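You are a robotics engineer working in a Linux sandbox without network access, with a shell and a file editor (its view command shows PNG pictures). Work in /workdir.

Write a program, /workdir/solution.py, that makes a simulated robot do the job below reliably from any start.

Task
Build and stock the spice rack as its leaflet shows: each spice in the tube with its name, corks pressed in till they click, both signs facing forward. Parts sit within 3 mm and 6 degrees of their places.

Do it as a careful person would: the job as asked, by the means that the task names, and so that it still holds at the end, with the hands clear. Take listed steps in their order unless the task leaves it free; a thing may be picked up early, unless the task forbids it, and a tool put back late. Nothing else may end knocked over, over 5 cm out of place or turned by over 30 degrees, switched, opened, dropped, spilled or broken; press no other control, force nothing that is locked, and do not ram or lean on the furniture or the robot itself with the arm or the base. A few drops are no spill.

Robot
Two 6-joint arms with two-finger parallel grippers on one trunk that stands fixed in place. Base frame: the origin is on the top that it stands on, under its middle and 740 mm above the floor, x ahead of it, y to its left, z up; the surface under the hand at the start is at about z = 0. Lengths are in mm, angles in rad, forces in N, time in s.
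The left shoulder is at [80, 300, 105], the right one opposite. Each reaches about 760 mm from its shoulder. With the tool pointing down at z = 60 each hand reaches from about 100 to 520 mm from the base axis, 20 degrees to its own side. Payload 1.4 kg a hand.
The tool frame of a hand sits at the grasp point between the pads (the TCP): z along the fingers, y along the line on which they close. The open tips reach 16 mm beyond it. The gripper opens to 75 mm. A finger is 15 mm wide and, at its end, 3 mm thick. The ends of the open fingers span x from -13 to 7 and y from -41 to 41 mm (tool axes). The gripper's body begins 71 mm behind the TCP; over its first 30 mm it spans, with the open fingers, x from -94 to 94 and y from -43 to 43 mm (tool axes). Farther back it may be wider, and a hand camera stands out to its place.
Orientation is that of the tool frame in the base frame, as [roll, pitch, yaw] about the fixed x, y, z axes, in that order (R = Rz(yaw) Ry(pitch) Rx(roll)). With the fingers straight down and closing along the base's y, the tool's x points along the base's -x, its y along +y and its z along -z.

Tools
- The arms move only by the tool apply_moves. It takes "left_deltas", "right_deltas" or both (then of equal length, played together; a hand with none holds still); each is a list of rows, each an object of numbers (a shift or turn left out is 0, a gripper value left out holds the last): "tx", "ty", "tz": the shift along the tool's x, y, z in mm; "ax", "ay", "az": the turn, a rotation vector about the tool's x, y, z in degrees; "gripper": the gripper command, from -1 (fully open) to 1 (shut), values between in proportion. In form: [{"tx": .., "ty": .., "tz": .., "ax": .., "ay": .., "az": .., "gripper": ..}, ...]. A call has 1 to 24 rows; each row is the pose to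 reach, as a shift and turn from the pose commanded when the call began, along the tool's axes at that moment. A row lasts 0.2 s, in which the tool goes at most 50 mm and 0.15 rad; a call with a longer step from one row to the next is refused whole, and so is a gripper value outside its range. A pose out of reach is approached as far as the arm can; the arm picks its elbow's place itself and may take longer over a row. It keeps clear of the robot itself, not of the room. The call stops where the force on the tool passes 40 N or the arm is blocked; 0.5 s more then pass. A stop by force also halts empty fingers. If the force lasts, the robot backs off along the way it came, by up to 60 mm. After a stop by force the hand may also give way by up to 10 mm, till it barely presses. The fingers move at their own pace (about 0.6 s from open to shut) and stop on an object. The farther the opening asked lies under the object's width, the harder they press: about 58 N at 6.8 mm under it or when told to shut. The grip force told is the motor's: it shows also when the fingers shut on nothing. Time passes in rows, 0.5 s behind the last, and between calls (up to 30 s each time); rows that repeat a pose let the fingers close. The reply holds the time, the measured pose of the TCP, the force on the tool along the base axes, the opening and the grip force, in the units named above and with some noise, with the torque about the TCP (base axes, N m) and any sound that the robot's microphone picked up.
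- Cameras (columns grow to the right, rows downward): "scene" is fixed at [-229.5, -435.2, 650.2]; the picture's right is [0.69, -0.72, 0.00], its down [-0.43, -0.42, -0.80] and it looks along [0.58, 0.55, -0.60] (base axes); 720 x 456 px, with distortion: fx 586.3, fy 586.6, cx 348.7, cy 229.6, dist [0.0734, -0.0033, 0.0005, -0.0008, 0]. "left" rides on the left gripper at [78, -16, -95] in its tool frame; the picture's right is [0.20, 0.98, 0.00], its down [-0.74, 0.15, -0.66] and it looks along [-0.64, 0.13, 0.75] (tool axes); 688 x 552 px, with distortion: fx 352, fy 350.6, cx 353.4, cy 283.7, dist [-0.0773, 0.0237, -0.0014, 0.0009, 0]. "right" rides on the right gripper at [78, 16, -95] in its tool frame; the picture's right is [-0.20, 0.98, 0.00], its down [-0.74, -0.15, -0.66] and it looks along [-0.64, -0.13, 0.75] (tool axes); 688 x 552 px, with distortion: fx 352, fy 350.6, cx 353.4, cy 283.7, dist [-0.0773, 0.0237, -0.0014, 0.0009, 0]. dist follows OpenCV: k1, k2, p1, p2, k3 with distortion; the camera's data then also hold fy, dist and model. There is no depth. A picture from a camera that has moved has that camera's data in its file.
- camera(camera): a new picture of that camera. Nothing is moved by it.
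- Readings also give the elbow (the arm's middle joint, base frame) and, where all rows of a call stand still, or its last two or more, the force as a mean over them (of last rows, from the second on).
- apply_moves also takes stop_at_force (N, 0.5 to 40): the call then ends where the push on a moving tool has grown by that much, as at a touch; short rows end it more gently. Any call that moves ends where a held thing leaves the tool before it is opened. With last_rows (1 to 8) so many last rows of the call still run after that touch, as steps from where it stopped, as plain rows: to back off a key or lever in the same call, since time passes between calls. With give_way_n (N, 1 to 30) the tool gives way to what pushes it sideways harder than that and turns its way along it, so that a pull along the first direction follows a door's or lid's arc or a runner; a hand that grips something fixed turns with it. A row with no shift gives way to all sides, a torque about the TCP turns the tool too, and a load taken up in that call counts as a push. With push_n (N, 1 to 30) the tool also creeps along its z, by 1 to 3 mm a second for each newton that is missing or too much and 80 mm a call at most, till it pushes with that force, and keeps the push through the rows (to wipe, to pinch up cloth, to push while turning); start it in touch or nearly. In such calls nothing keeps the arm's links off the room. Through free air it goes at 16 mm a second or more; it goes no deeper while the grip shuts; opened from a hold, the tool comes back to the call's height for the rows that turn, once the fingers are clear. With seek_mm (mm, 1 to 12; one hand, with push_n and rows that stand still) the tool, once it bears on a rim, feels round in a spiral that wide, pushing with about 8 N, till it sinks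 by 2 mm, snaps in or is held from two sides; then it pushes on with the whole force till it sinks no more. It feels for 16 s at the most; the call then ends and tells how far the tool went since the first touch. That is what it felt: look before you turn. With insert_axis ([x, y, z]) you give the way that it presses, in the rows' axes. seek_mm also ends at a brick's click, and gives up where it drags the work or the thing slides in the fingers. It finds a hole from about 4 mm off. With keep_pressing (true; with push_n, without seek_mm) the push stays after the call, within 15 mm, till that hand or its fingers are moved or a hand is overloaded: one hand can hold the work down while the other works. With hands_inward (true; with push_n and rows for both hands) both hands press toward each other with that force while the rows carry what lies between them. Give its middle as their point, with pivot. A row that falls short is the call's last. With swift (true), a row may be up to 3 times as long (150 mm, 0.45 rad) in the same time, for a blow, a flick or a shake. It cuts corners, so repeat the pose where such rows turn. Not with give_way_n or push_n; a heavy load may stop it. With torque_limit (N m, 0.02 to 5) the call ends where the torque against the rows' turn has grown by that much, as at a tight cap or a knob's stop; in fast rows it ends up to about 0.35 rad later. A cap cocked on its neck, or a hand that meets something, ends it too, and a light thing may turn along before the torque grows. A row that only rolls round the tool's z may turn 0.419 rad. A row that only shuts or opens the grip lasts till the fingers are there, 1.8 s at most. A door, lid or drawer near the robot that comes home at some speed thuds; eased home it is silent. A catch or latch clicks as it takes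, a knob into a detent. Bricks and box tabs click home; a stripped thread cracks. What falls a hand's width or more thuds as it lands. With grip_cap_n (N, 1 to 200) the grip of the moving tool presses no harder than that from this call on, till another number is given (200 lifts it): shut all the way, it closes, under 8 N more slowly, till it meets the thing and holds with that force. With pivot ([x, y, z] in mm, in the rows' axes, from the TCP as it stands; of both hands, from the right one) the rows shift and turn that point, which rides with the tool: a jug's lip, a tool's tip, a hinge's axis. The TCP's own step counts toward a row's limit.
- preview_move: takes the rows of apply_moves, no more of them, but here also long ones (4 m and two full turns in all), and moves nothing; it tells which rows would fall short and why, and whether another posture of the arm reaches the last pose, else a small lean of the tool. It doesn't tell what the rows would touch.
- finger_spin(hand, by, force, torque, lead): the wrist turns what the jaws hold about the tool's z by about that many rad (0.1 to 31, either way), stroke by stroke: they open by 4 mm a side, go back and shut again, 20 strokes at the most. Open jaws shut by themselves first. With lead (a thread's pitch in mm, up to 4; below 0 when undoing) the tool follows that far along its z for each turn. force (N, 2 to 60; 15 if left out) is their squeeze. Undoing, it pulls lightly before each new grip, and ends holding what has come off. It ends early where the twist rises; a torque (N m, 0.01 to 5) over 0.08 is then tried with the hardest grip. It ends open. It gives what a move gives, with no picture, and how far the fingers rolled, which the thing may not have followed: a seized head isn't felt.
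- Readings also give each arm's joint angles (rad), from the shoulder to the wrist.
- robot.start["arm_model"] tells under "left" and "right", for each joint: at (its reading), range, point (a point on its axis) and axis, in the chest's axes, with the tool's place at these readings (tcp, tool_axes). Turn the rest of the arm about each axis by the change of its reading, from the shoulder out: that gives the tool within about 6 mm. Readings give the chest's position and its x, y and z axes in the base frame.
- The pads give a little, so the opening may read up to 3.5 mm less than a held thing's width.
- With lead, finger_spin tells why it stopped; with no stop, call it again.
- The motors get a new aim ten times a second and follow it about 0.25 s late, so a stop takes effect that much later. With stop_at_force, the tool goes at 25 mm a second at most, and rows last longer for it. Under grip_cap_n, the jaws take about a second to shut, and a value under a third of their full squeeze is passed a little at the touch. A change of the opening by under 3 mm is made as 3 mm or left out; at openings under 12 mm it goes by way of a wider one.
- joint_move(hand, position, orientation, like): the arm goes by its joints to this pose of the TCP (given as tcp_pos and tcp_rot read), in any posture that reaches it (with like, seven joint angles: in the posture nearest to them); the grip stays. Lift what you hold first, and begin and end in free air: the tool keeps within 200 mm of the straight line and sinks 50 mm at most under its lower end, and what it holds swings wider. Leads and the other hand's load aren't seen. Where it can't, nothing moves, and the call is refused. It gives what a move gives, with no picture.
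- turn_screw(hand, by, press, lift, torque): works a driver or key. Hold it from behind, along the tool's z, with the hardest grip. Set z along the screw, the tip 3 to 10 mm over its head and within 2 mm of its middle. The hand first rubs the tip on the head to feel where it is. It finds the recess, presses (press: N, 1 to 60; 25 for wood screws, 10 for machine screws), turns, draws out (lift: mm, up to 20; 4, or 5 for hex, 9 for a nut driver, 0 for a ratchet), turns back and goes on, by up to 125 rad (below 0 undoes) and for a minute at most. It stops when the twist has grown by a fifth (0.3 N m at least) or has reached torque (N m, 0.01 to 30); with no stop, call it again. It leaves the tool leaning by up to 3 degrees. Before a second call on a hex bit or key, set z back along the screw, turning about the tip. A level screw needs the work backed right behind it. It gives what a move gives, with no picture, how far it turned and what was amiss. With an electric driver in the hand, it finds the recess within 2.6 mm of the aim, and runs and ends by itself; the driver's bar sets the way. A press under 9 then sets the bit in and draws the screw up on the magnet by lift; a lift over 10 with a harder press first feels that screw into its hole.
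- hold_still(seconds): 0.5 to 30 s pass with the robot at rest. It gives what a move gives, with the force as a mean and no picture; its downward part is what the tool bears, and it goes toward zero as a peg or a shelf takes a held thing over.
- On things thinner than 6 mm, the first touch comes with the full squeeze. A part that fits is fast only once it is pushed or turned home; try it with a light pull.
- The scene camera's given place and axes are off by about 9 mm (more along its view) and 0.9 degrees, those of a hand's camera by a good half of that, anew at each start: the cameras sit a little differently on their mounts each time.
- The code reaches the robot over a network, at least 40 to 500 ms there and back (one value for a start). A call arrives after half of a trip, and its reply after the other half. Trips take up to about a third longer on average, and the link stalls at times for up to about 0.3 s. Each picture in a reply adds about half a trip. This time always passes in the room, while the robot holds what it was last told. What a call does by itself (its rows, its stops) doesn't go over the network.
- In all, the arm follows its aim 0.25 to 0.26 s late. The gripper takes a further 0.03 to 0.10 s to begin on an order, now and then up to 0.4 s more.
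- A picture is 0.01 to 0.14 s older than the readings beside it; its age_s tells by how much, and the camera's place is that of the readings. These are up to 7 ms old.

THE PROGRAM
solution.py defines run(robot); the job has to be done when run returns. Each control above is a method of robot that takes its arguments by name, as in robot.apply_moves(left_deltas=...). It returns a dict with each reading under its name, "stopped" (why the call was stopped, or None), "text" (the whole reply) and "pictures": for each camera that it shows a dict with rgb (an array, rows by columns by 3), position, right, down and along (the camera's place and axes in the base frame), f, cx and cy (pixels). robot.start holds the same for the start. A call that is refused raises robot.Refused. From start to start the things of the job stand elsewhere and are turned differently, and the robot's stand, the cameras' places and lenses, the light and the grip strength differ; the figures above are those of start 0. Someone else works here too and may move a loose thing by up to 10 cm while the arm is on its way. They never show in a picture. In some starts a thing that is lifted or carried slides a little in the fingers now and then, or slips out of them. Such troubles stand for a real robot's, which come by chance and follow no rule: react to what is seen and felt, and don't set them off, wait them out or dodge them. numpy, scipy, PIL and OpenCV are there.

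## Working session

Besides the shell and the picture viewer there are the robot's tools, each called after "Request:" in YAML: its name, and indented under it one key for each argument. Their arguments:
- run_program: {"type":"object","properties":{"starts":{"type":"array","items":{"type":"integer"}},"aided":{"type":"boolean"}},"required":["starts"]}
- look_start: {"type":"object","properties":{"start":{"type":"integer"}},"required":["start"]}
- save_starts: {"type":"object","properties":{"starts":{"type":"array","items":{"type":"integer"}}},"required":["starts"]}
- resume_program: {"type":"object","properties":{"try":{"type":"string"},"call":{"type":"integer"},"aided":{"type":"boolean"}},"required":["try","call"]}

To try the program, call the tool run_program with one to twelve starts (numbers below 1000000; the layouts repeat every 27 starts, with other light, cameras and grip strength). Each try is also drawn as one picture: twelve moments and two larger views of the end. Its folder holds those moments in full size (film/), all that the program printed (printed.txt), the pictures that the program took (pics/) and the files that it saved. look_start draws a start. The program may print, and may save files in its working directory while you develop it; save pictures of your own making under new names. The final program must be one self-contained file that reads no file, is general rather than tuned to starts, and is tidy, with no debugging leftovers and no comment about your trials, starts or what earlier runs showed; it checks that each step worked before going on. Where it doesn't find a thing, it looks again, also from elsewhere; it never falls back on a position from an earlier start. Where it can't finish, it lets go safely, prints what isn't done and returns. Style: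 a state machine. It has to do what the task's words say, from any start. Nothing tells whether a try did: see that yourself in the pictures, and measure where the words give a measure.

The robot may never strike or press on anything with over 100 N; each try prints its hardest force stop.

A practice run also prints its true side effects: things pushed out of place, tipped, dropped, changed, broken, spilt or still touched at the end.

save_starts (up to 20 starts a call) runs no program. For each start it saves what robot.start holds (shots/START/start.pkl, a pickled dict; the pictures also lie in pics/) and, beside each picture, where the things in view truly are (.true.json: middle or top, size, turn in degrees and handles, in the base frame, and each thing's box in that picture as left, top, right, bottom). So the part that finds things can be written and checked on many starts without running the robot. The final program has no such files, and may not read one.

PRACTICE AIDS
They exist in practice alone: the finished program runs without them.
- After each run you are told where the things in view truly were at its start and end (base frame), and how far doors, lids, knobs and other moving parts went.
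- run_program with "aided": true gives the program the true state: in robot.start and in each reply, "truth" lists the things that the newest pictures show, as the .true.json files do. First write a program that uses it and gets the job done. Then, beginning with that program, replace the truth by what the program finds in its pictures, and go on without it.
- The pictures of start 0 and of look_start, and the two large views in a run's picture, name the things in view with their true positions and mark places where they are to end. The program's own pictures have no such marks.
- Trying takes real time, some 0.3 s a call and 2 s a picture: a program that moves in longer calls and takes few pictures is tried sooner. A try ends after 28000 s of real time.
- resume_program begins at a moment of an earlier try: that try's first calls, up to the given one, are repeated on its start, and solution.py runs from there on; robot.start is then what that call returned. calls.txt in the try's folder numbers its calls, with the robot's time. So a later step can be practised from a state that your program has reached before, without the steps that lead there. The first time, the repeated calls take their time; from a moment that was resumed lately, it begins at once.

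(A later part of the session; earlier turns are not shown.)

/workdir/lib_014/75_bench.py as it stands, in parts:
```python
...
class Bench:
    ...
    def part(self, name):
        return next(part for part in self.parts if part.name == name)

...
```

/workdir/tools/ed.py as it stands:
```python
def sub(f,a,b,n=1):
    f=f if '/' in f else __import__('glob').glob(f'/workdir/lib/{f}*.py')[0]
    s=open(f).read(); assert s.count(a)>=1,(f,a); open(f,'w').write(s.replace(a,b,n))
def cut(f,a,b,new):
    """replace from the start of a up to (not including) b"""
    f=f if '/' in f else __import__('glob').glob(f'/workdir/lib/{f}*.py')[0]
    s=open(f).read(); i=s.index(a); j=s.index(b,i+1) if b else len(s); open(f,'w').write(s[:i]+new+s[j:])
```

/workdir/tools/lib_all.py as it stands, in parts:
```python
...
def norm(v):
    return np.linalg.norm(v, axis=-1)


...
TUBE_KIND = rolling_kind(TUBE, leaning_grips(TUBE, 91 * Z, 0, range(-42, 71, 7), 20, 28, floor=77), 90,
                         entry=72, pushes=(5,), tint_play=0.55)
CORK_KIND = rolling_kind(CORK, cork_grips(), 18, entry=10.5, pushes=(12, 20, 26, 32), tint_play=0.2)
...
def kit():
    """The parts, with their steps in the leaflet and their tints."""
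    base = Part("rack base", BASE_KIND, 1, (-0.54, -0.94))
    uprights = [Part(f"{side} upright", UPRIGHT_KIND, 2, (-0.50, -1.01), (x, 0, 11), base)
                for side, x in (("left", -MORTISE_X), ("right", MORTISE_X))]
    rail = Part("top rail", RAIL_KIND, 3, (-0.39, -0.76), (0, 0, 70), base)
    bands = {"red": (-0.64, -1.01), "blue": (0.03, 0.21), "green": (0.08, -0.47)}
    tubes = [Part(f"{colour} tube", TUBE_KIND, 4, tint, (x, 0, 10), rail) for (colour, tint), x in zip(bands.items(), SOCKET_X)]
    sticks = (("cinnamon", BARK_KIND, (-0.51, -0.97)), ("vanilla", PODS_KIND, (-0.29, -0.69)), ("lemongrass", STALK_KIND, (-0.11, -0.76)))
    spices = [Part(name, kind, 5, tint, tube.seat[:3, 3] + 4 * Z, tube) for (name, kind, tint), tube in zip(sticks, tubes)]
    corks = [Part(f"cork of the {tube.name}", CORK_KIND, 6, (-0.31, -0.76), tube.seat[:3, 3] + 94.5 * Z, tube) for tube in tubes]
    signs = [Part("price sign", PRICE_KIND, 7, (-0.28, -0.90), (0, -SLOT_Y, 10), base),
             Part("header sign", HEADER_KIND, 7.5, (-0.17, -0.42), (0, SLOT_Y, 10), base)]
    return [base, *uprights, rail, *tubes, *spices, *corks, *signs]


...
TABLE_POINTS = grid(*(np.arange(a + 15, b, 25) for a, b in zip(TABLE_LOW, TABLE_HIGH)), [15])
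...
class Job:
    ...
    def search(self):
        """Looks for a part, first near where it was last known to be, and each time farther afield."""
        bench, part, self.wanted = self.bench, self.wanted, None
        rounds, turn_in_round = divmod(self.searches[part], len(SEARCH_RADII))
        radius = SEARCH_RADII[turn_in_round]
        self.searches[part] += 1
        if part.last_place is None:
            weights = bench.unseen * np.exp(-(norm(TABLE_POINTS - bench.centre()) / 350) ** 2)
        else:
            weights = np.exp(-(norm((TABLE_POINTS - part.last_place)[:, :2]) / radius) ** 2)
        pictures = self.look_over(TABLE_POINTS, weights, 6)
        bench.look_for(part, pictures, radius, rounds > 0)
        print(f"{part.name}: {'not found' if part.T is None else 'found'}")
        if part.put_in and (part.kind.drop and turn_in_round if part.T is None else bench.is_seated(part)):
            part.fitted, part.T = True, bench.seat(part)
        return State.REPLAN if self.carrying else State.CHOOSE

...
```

```bash
cd /workdir; sed -n 331,600p lib/90_job.py
```

```text
            hold.T = shifted(hold.T, max(0.0, apply(part.host.T, (TUBE.height + 4) * Z)[2] - tips) * Z)
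        return picture

    def aim(self):
        """Hovers the part over its seat. A sign is canted, so that one corner has to find the slot first."""
        arm, hold, kind = self.arm, self.hold, self.part.kind
        self.way_back = hold.tool(hold.rise)
        if self.pecks >= len(PECKS):
            arm.shunned.append(arm.angles(hold.tool()))
            raise Trouble(f"the {self.part.name} doesn't go in")
        hold.cant = hold.best_cant(kind.cant)
        for _ in range(2):
            self.aim_at_seat()
            if self.off_plan():
                self.bench.fix_rack()
                return State.REPLAN
            hold.nudge = self.peck()
            arm.settle(hold.tool(kind.entry - kind.drop + abs(hold.cant) * kind.shape.solids[0].half[0] + 3), hold.foot())
        return State.INSERT

    def peck(self):
        """How far beside the seat to aim, after meeting its rim: across a slot, else mostly along the line of sight."""
        hold, (first, second) = self.hold, PECKS[self.pecks]
        if hold.cant:
            return np.array([self.part.kind.sweep * (second / 2 - np.sign(hold.cant)), 0.9 * first - 0.6, 0])
        ahead = unit((hold.T[:3, 3] - self.arm.calibration.camera(self.arm.q)[:3, 3]) * [1, 1, 0])
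        return 1.3 * (first * ahead + second * np.cross(Z, ahead)) @ hold.T[:3, :3]

    def sink(self, height, step=10):
        """Lowers the held part, never more than a step beyond where it has got to. Returns whether it got nearly that low."""
        while True:
            aim = max(height, self.hold.height() - step)
            self.arm.ease(self.hold.tool(aim), 16)
            if self.hold.height() > aim + 4.5 or aim == height:
                return self.hold.height() < height + 5

    def insert(self):
        hold, kind = self.hold, self.part.kind
        rim = kind.entry - kind.drop
        if hold.cant:
            self.sink(rim - 1)
            hold.nudge[0] = math.copysign(0.8 * kind.sweep, hold.cant)
            self.arm.ease(hold.tool(rim - 1))
            hold.nudge[0], hold.cant = 0.6 * hold.nudge[0], 0.0
        if self.sink(rim - 6) and hold.height() < rim - 2.5:
            self.sink(0 if kind.drop else -2)
        maybe_home = hold.height() < kind.doubt + 1 or self.clicked() or kind.shape is HEADER
        return State.PRESS if maybe_home else State.WITHDRAW

    def withdraw(self):
        self.pecks += 1
        self.arm.slide(self.hold.tool(self.hold.rise), 0.1)
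        return State.AIM

    def clicked(self):
        return "snap" in self.arm.heard or "click" in self.arm.heard

    def press(self):
        """Pushes the part home, a cork till it clicks, and takes the load off again."""
        arm, hold, part = self.arm, self.hold, self.part
        for force in part.kind.pushes * (3 if part.shape is CORK else 1):
            if not self.clicked():
                with contextlib.suppress(Stopped):
                    arm.ease(arm.T, 10, 0.6, -force * Z, hold.foot())
        if part.kind.pushes:
            arm.ease(arm.T, 8, 0.6)
        if not self.clicked():
            picture = self.aim_at_seat()
            if part.shape is HEADER:
                self.gauge_sign(picture)
            if hold.height() > part.kind.doubt:
                return State.WITHDRAW
        part.put_in = True
        return State.BALANCE if part.shape is HEADER else State.RELEASE

    def gauge_sign(self, picture):
        """The tall sign can slide in the fingers all but unseen. Decides whether it stands in its slot or on the rim."""
        hold, T = self.hold, self.hold.part_pose()
        frame = pose(T[:3, :3], self.arm.T[:3, 3])
        options = []
        for slide in grid([0, self.part.kind.entry], np.linspace(-3, 3, 5)).sum(1) - hold.height():
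            found, fit = locate([picture], HEADER, shifted(T, slide * Z), HELD_SIGN_SPREAD, self.bench.things(), (), frame)
            options.append((fit.support - 0.005 * abs(slide), found))
        hold.grip = replace(hold.grip, tool=inv(max(options, key=lambda option: option[0])[1]) @ self.arm.T)

    def balance(self):
        """Leaves the tall sign resting on the back wall of its slot, all but upright, and looks whether it stays so."""
        arm, hold, part = self.arm, self.hold, self.part
        hold.nudge = apply(inv(hold.T), hold.part_pose()[:3, 3]) * [1, 0, 1]
        standing = hold.T @ pose(None, hold.nudge)
        hold.nudge[1] = 2.5
        for attempt, push in enumerate(TIPPING_PUSHES):
            if attempt:
                arm.shut(part.kind.squeeze)
                hold.grip = hold.grip.as_taken(inv(standing) @ arm.T)
            self.tip_back(standing, push)
            picture = arm.picture()
            self.bench.locate_rack(picture, hold.T[:3, 3], [Thing(part.name, HEADER, standing)])
            seat = self.bench.seat(part)
            if -1 < apply(inv(seat) @ self.bench.locate_sign(picture, part, seat)[0], HEADER.middle)[1] < 2.5:
                break
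        return State.RELEASE

    def tip_back(self, standing, push):
        """Leans the sign forward to lever its foot to the back wall, lets go, and has one finger push it past the upright."""
        arm, hold = self.arm, self.hold
        arm.ease(standing @ pose(rot_x(3 * DEG), (0, 2, 0.5)) @ hold.grip.tool, 10, 0.6)
        arm.open_to(hold.grip.width + 2 * RELEASE_PLAY)
        for backward, rows in ((RELEASE_PLAY - 4, 6), (RELEASE_PLAY + push, 16), (hold.nudge[1], 8)):
            arm.ease(standing @ pose(None, backward * Y) @ hold.grip.tool, rows, 0.3)

    def set_down(self):
        """Puts the part on the table, feeling for it."""
        arm, hold = self.arm, self.hold
        self.way_back = hold.tool(hold.rise)
        self.look_at_grip()
        if self.off_plan():
            return State.REPLAN
        arm.settle(hold.tool(12), hold.foot(), 1.0)
        self.sink(-15, 6)
        arm.ease(arm.T, 8, 0.6)
        height = hold.height()
        if height > 7:
            arm.shunned.append(arm.angles(hold.tool()))
            raise Trouble(f"something is under the {self.part.name}")
        if self.legs[1:] and not self.part.kind.rests:
            return State.REGRIP
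        for other in (hold, *(leg.pick for leg in self.legs[1:2])):
            other.T = shifted(other.T, height * Z)
        return State.RELEASE

    def regrip(self):
        """Takes another hold of a sign that stands on the table, between loosened fingers."""
        arm, new = self.arm, self.legs[1].pick
        way = regrip_way(self.hold, new, self.bench.things())
        if way is None:
            raise Trouble(f"the fingers can't get round the {self.part.name}")
        self.hold, self.legs = new, self.legs[1:]
        arm.open_to(LOOSE_GAP)
        arm.follow(way, 0.2)
        arm.settle(new.tool(), tolerance=1.0)
        self.part.T = new.T
        return self.take()

    def release(self):
        arm, hold, part = self.arm, self.hold, self.part
        arm.open_to(min(OPEN, hold.grip.width + 2 * RELEASE_PLAY))
        self.carrying, part.T, self.way_back = False, hold.T, hold.outside()
        part.fitted = part.put_in
        arm.slide(hold.outside(), 0.15)
        self.legs = self.legs[1:]
        return State.REACH if self.legs else State.CHECK

    # Checking the work

    def check(self):
        """Looks whether the part is in its seat: from where the hand is, and if in doubt from elsewhere."""
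        bench, part = self.bench, self.part
        for arm in self.arms:
            arm.shunned.clear()
        self.searches[bench.base] = 0
        if part is bench.base:
            part.lose()
        if not part.fitted:
            return State.CHOOSE
        bench.fix_rack()
        doubtful = self.verify([part], [self.arm.picture()])
        print(f"{part.name}: {'not seen in place' if doubtful else 'in place'}")
        return State.CHOOSE

    def verify(self, parts, pictures):
        """Takes back a part that a closer look doesn't show in its place either. Returns those that stay in doubt.

        What is under the corks has been checked before, and stays where it is.
        """
        bench, doubtful = self.bench, []
        verdicts = bench.judge(parts, pictures)
        corked = any(cork.fitted for cork in bench.step(6))
        for part in parts:
            buried = corked and part.step < 6
            if part in verdicts and verdicts[part].miss <= IN_PLACE or buried and part not in verdicts:
                continue
            verdict = bench.judge([part], pictures + self.look_at([part], 2)).get(part)
            if verdict is None or verdict.miss <= IN_PLACE:
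                continue
            if not buried and self.tries[part] < 4:
                self.tries[part] += 1
                part.fitted, part.T = False, bench.base.T @ verdict.on_base
                if verdict.miss == math.inf:
                    part.lose()
                raise Trouble(f"the {part.name} isn't in its place")
            doubtful.append(part.name)
        return doubtful

    def inspect(self):
        """Looks the finished rack over, and takes the hand away."""
        parts = self.bench.parts
        doubtful = self.verify(parts[1:], self.look_at(parts, 3))
        self.travel(parking(self.arm.hand))
        print("The spice rack is built and stocked." + (f" Not seen in place: {', '.join(doubtful)}." if doubtful else ""))
        return State.DONE

    # When things go wrong

    def recover(self):
        """Notes whether the hand still has its part, and lets it get clear."""
        arm, part = self.arm, self.part
        if not arm.anchored:
            arm.anchor()
        if self.carrying:
            arm.shut(part.kind.squeeze)
            if not self.hold.grip.holds(arm.gap):
                self.carrying, part.T, part.last_place = False, None, self.hold.part_pose()[:3, 3]
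                self.way_back = None if self.way_back is None else shifted(arm.T, self.hold.back)
        if self.way_back is not None:
            way_back, self.way_back = self.way_back, None
            if not self.carrying:
                arm.open_to(self.hold.grip.opening)
            arm.slide(way_back, 0.15)
        return State.SEARCH if self.wanted else State.REPLAN if self.carrying else self.stage

    def put_away(self):
        self.away_from, self.legs = (), self.plan(self.part, ())
        if self.legs and self.carry() is State.SET_DOWN and self.set_down() is State.RELEASE:
            self.release()

    def let_go(self):
        """Lowers the held part till it touches something, and opens the fingers."""
        if self.carrying:
            self.hold = Hold(self.arm, self.hold.grip, self.hold.part_pose(), 1.0)
            with contextlib.suppress(Trouble):
                self.sink(-300, 8)
            self.arm.open_to(min(OPEN, self.hold.grip.width + 2 * RELEASE_PLAY))
            self.carrying = False
            self.arm.slide(self.arm.T @ pose(None, -40 * Z))

    def give_up(self):
        steps = (self.put_away, self.let_go) if self.carrying else ()
        for step in (*steps, lambda: self.travel(parking(self.arm.hand))):
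                step()
        print("Not done: " + (", ".join(part.name for part in self.bench.parts if not part.fitted) or "the last look"))
        return State.DONE


def run(robot):
    Job(robot).run()
```

```bash
cd /workdir; cat > /tmp/e1.py <<'EOF'
from ed import *
sub('60','"blue": (0.03, 0.21)','"blue": (0.08, 0.28)')
sub('60','entry=72, pushes=(5,), tint_play=0.55)','entry=72, pushes=(5,), tint_play=0.62)')
sub('90','''            weights = np.exp(-(norm((TABLE_POINTS - part.last_place)[:, :2]) / radius) ** 2)
''','''            weights = np.exp(-(norm((TABLE_POINTS - part.last_place)[:, :2]) / radius) ** 2)
            weights *= bench.unseen + 0.1 if turn_in_round > 1 else 1
''')
EOF
cd tools && python /tmp/e1.py 2>&1 || (cd /workdir; PYTHONPATH=tools python /tmp/e1.py); cd /workdir; grep -n "tint_play=0.62\|0.08, 0.28\|turn_in_round > 1" lib/*.py; cat tools/build.sh; cat src/wrap.py
```

```text
Traceback (most recent call last):
  File "/tmp/e1.py", line 1, in <module>
    from ed import *
ModuleNotFoundError: No module named 'ed'
lib/60_parts.py:154:                         entry=72, pushes=(5,), tint_play=0.62)
lib/60_parts.py:216:    bands = {"red": (-0.64, -1.01), "blue": (0.08, 0.28), "green": (0.08, -0.47)}
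lib/90_job.py:163:            weights *= bench.unseen + 0.1 if turn_in_round > 1 else 1
#!/bin/bash
cd /workdir; cat lib/*.py > tools/lib_all.py
[ "$1" = sol ] && cp tools/lib_all.py solution.py
[ "$1" = dev ] && cat tools/lib_all.py src/wrap.py $2 > solution.py
true


# ======================= dev wrapper =======================
import re, pickle, time, os, traceback, sys, resource
np.set_printoptions(precision=1,suppress=True,linewidth=200)
LOGF=open('trace.txt','w');TRUTH={};NC=[0];ST={'t':0,'n':0};t00=time.time()
def L(*a): print(*[np.round(x,2) if isinstance(x,(float,np.floating)) else x for x in a],file=LOGF,flush=True)
def err(T,G): return np.r_[T[:3,3]-G[:3,3],np.degrees(turn_vector(T[:3,:3]@G[:3,:3].T))]
class Rec:
    def __init__(s,r): s.r=r; s.start=r.start; s.Refused=r.Refused
    def __getattr__(s,n):
        def f(**k):
            NC[0]+=1
            try: o=getattr(s.r,n)(**k)
            except s.Refused as e: L('   REFUSED',n,e);raise
            if 't' in o: ST['t']=o['t']
            if o.get('stopped'): L('   STOPPED',NC[0],o['stopped'])
            if o.get('heard'): L('   heard',NC[0],o['heard'],sys._getframe(3).f_locals.get('force',''))
            if 'short by' in o.get('text','') and (n!='preview_move' or 'no clear' in o['text']): L('   short',n,NC[0],re.search('.{0,60}short by.{0,60}',o['text'])[0])
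            if n=='camera':
                ST['n']+=1;ST['truth']=o.get('truth')
                pickle.dump({k:v for k,v in o['pictures'][k['camera']].items() if k!='rgb'}|{'truth':o.get('truth')},open('pd/%03d.pkl'%NC[0],'wb'))
            return o
        return f
_locate=locate;_widely=locate_widely;QUIET=[False];SHOT=[0]
def locate(pictures,shape,T,spread,others,slacks=(),frame=None):
    R,f=_locate(pictures,shape,T,spread,others,slacks,frame);f.spread=spread
    if sys._getframe(1).f_code.co_name not in('locate_widely','<genexpr>'): mark(pictures,shape,R,f,others,sys._getframe(1))
    return R,f
def locate_widely(picture,shape,T,spreads,others,frame,slacks=(6,3)):
    R,f=_widely(picture,shape,T,spreads,others,frame,slacks);mark([picture],shape,R,f,others,sys._getframe(1));return R,f
def mark(pictures,shape,R,f,others,fr):
    if QUIET[0]: return
    who=fr.f_code.co_name
    L('    %-12s sup %.2f n %3d'%(who+(':'+fr.f_locals['part'].name if who=='judge' else ''),f.support,f.count),f.x*f.spread*[1,1,1,57.3,57.3,57.3],'w%g'%f.spread[0])
    for p in pictures[-1:]:
        if not hasattr(p,'marks'): p.marks=[]
        p.marks.append(p.project(apply(R,visible_edges(p,shape,R,others)[:,:3])))
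_picture=Arm.picture
def flush_marks(arm):
    p=arm.last_picture
    if p is not None and hasattr(p,'marks'):
        im=p.rgb[...,::-1].copy()
        for uv,c in zip(p.marks,itertools.cycle([(0,255,0),(255,0,255),(0,255,255),(255,255,0)])):
            for u,v in uv: cv2.circle(im,(int(u*16),int(v*16)),10,c,-1,cv2.LINE_AA,4)
        cv2.imwrite('mk/%03d.jpg'%p.call,im[::-1,::-1]);del p.marks
def picture(arm):
    flush_marks(arm);p=_picture(arm);p.call=NC[0]
    pickle.dump((arm.hand,arm.gap),open('pd/%03d.gap'%NC[0],'wb'))
    if not QUIET[0]: L('   pic',NC[0])
    return p
Arm.picture=picture
class Abort(BaseException): pass
LIMIT=[10,1100]
def wrap_state(name):
    f=getattr(Job,name)
    def g(self):
        if ST.get('tr',0)>LIMIT[0] or NC[0]>LIMIT[1] or os.path.exists('/workdir/STOP'): raise Abort('dev limit')
        QUIET[0]=name in('survey','search','wake')
        if name not in('choose','insert','withdraw','press'): L(name.upper(),'#%d t%d r%d'%(NC[0],ST['t'],time.time()-t00),getattr(self.wanted if name=='search' else self.part,'name',''),
           *([self.part.T[:3,3]] if name=='reach' else [self.pecks] if name=='aim' else []))
        if name=='choose':
            pickle.dump(([(a.calibration.__dict__,a.q,a.aim,a.bias) for a in self.arms],[(t.T,getattr(t,'fitted',0),t.last_place) for t in self.bench.parts+self.bench.stands],[(t.shape.solids[0].centre,t.shape.solids[0].half,t.T) for t in self.bench.scenery[3:]]),open('pd/%03d.state'%NC[0],'wb'))
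        try: return f(self)
        except (Trouble,self.arm.robot.Refused) as e: L('  TROUBLE',e);ST['tr']=ST.get('tr',0)+1;raise
        except Exception as e: L('  TROUBLE BUG',traceback.format_exc());raise Abort(traceback.format_exc()[-400:])
    setattr(Job,name,g)
for s in State:
    if s is not State.DONE: wrap_state(s.name.lower())
def after(cls,name,say):
    f=getattr(cls,name)
    def g(self,*a,**k):
        r=f(self,*a,**k);say(self,r,*a,**k);return r
    setattr(cls,name,g)
def rel(j): return err(j.hold.part_pose(),j.hold.T)
after(Job,'sink',lambda j,r,h,*a:L('   sink',h,r,rel(j),np.array(j.hold.nudge)[:2]))
after(Bench,'tube_sway',lambda b,r,*a:L('   sway',r))
after(Bench,'locate_sign',lambda b,r,p,s,T:(L('   lean',sys._getframe(2).f_code.co_name[:3],round(-apply(inv(T)@r[0],85*Z)[1],1)),mark([p],s.shape,*r,b.things(s),sys._getframe(2))))
after(Job,'press',lambda j,r:L('   pressed',rel(j)))
after(Arm,'open_to',lambda a,r,g:sys._getframe(2).f_code.co_name=='balance' and L('   balanced',rel(sys._getframe(2).f_locals['self'])))
after(Arm,'shut',lambda a,r,s:L('   gap',a.gap))
after(Bench,'assign',lambda b,r,ps,ss:ps and L('   sightings',ps[0].name,' '.join('%d@%d,%d,%d(%d,%d)'%(100*s.support,*s.T[:3,3],*(100*s.tint)) for s in ss)))
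after(Job,'plan',lambda j,r,p,*a,**k:L('   plan',p.name,'NONE' if not r else '|'.join('%s%d(%.1f,%.1f)'%(l.pick.arm.hand[0],math.degrees(math.acos(-l.place.tool()[2,2])),l.pick.cost,l.place.cost) for l in r),'cpu%d'%time.process_time()))
_follow=Arm.follow
def follow(arm,way,pace=.8):
    _follow(arm,way,pace)
    e=np.degrees(arm.q-arm.aim)
    if np.abs(e).max()>1.5: L('   follow lag',e)
Arm.follow=follow
NAMES={'rack base':'rack base','rack upright':'upright','top rail':'rail','red-labelled tube':'red tube','blue-labelled tube':'blue tube','green-labelled tube':'green tube','long cinnamon bark':'cinnamon','vanilla pod bundle':'vanilla','lemongrass stalk':'lemongrass','cork stopper':'cork','header sign':'header sign','price sign':'price sign'}
def run(robot):
    for d in('pd','mk'): os.makedirs(d,exist_ok=True)
    robot=Rec(robot);job=Job(robot)
    if "HOOK" in globals():
        try: HOOK(job)
        except SystemExit: return
    try: job.run()
    except Abort as e: print('ABORT',e)
    for a in job.arms: flush_marks(a)
    L('END t%d r%d cpu%d mem%d calls%d'%(ST['t'],time.time()-t00,time.process_time(),resource.getrusage(0).ru_maxrss/1024,NC[0]))
```

```bash
cd /workdir; tools/build.sh dev; python -c "import ast;ast.parse(open('solution.py').read())"; ls STOP 2>/dev/null
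```

```text
(no output)
```

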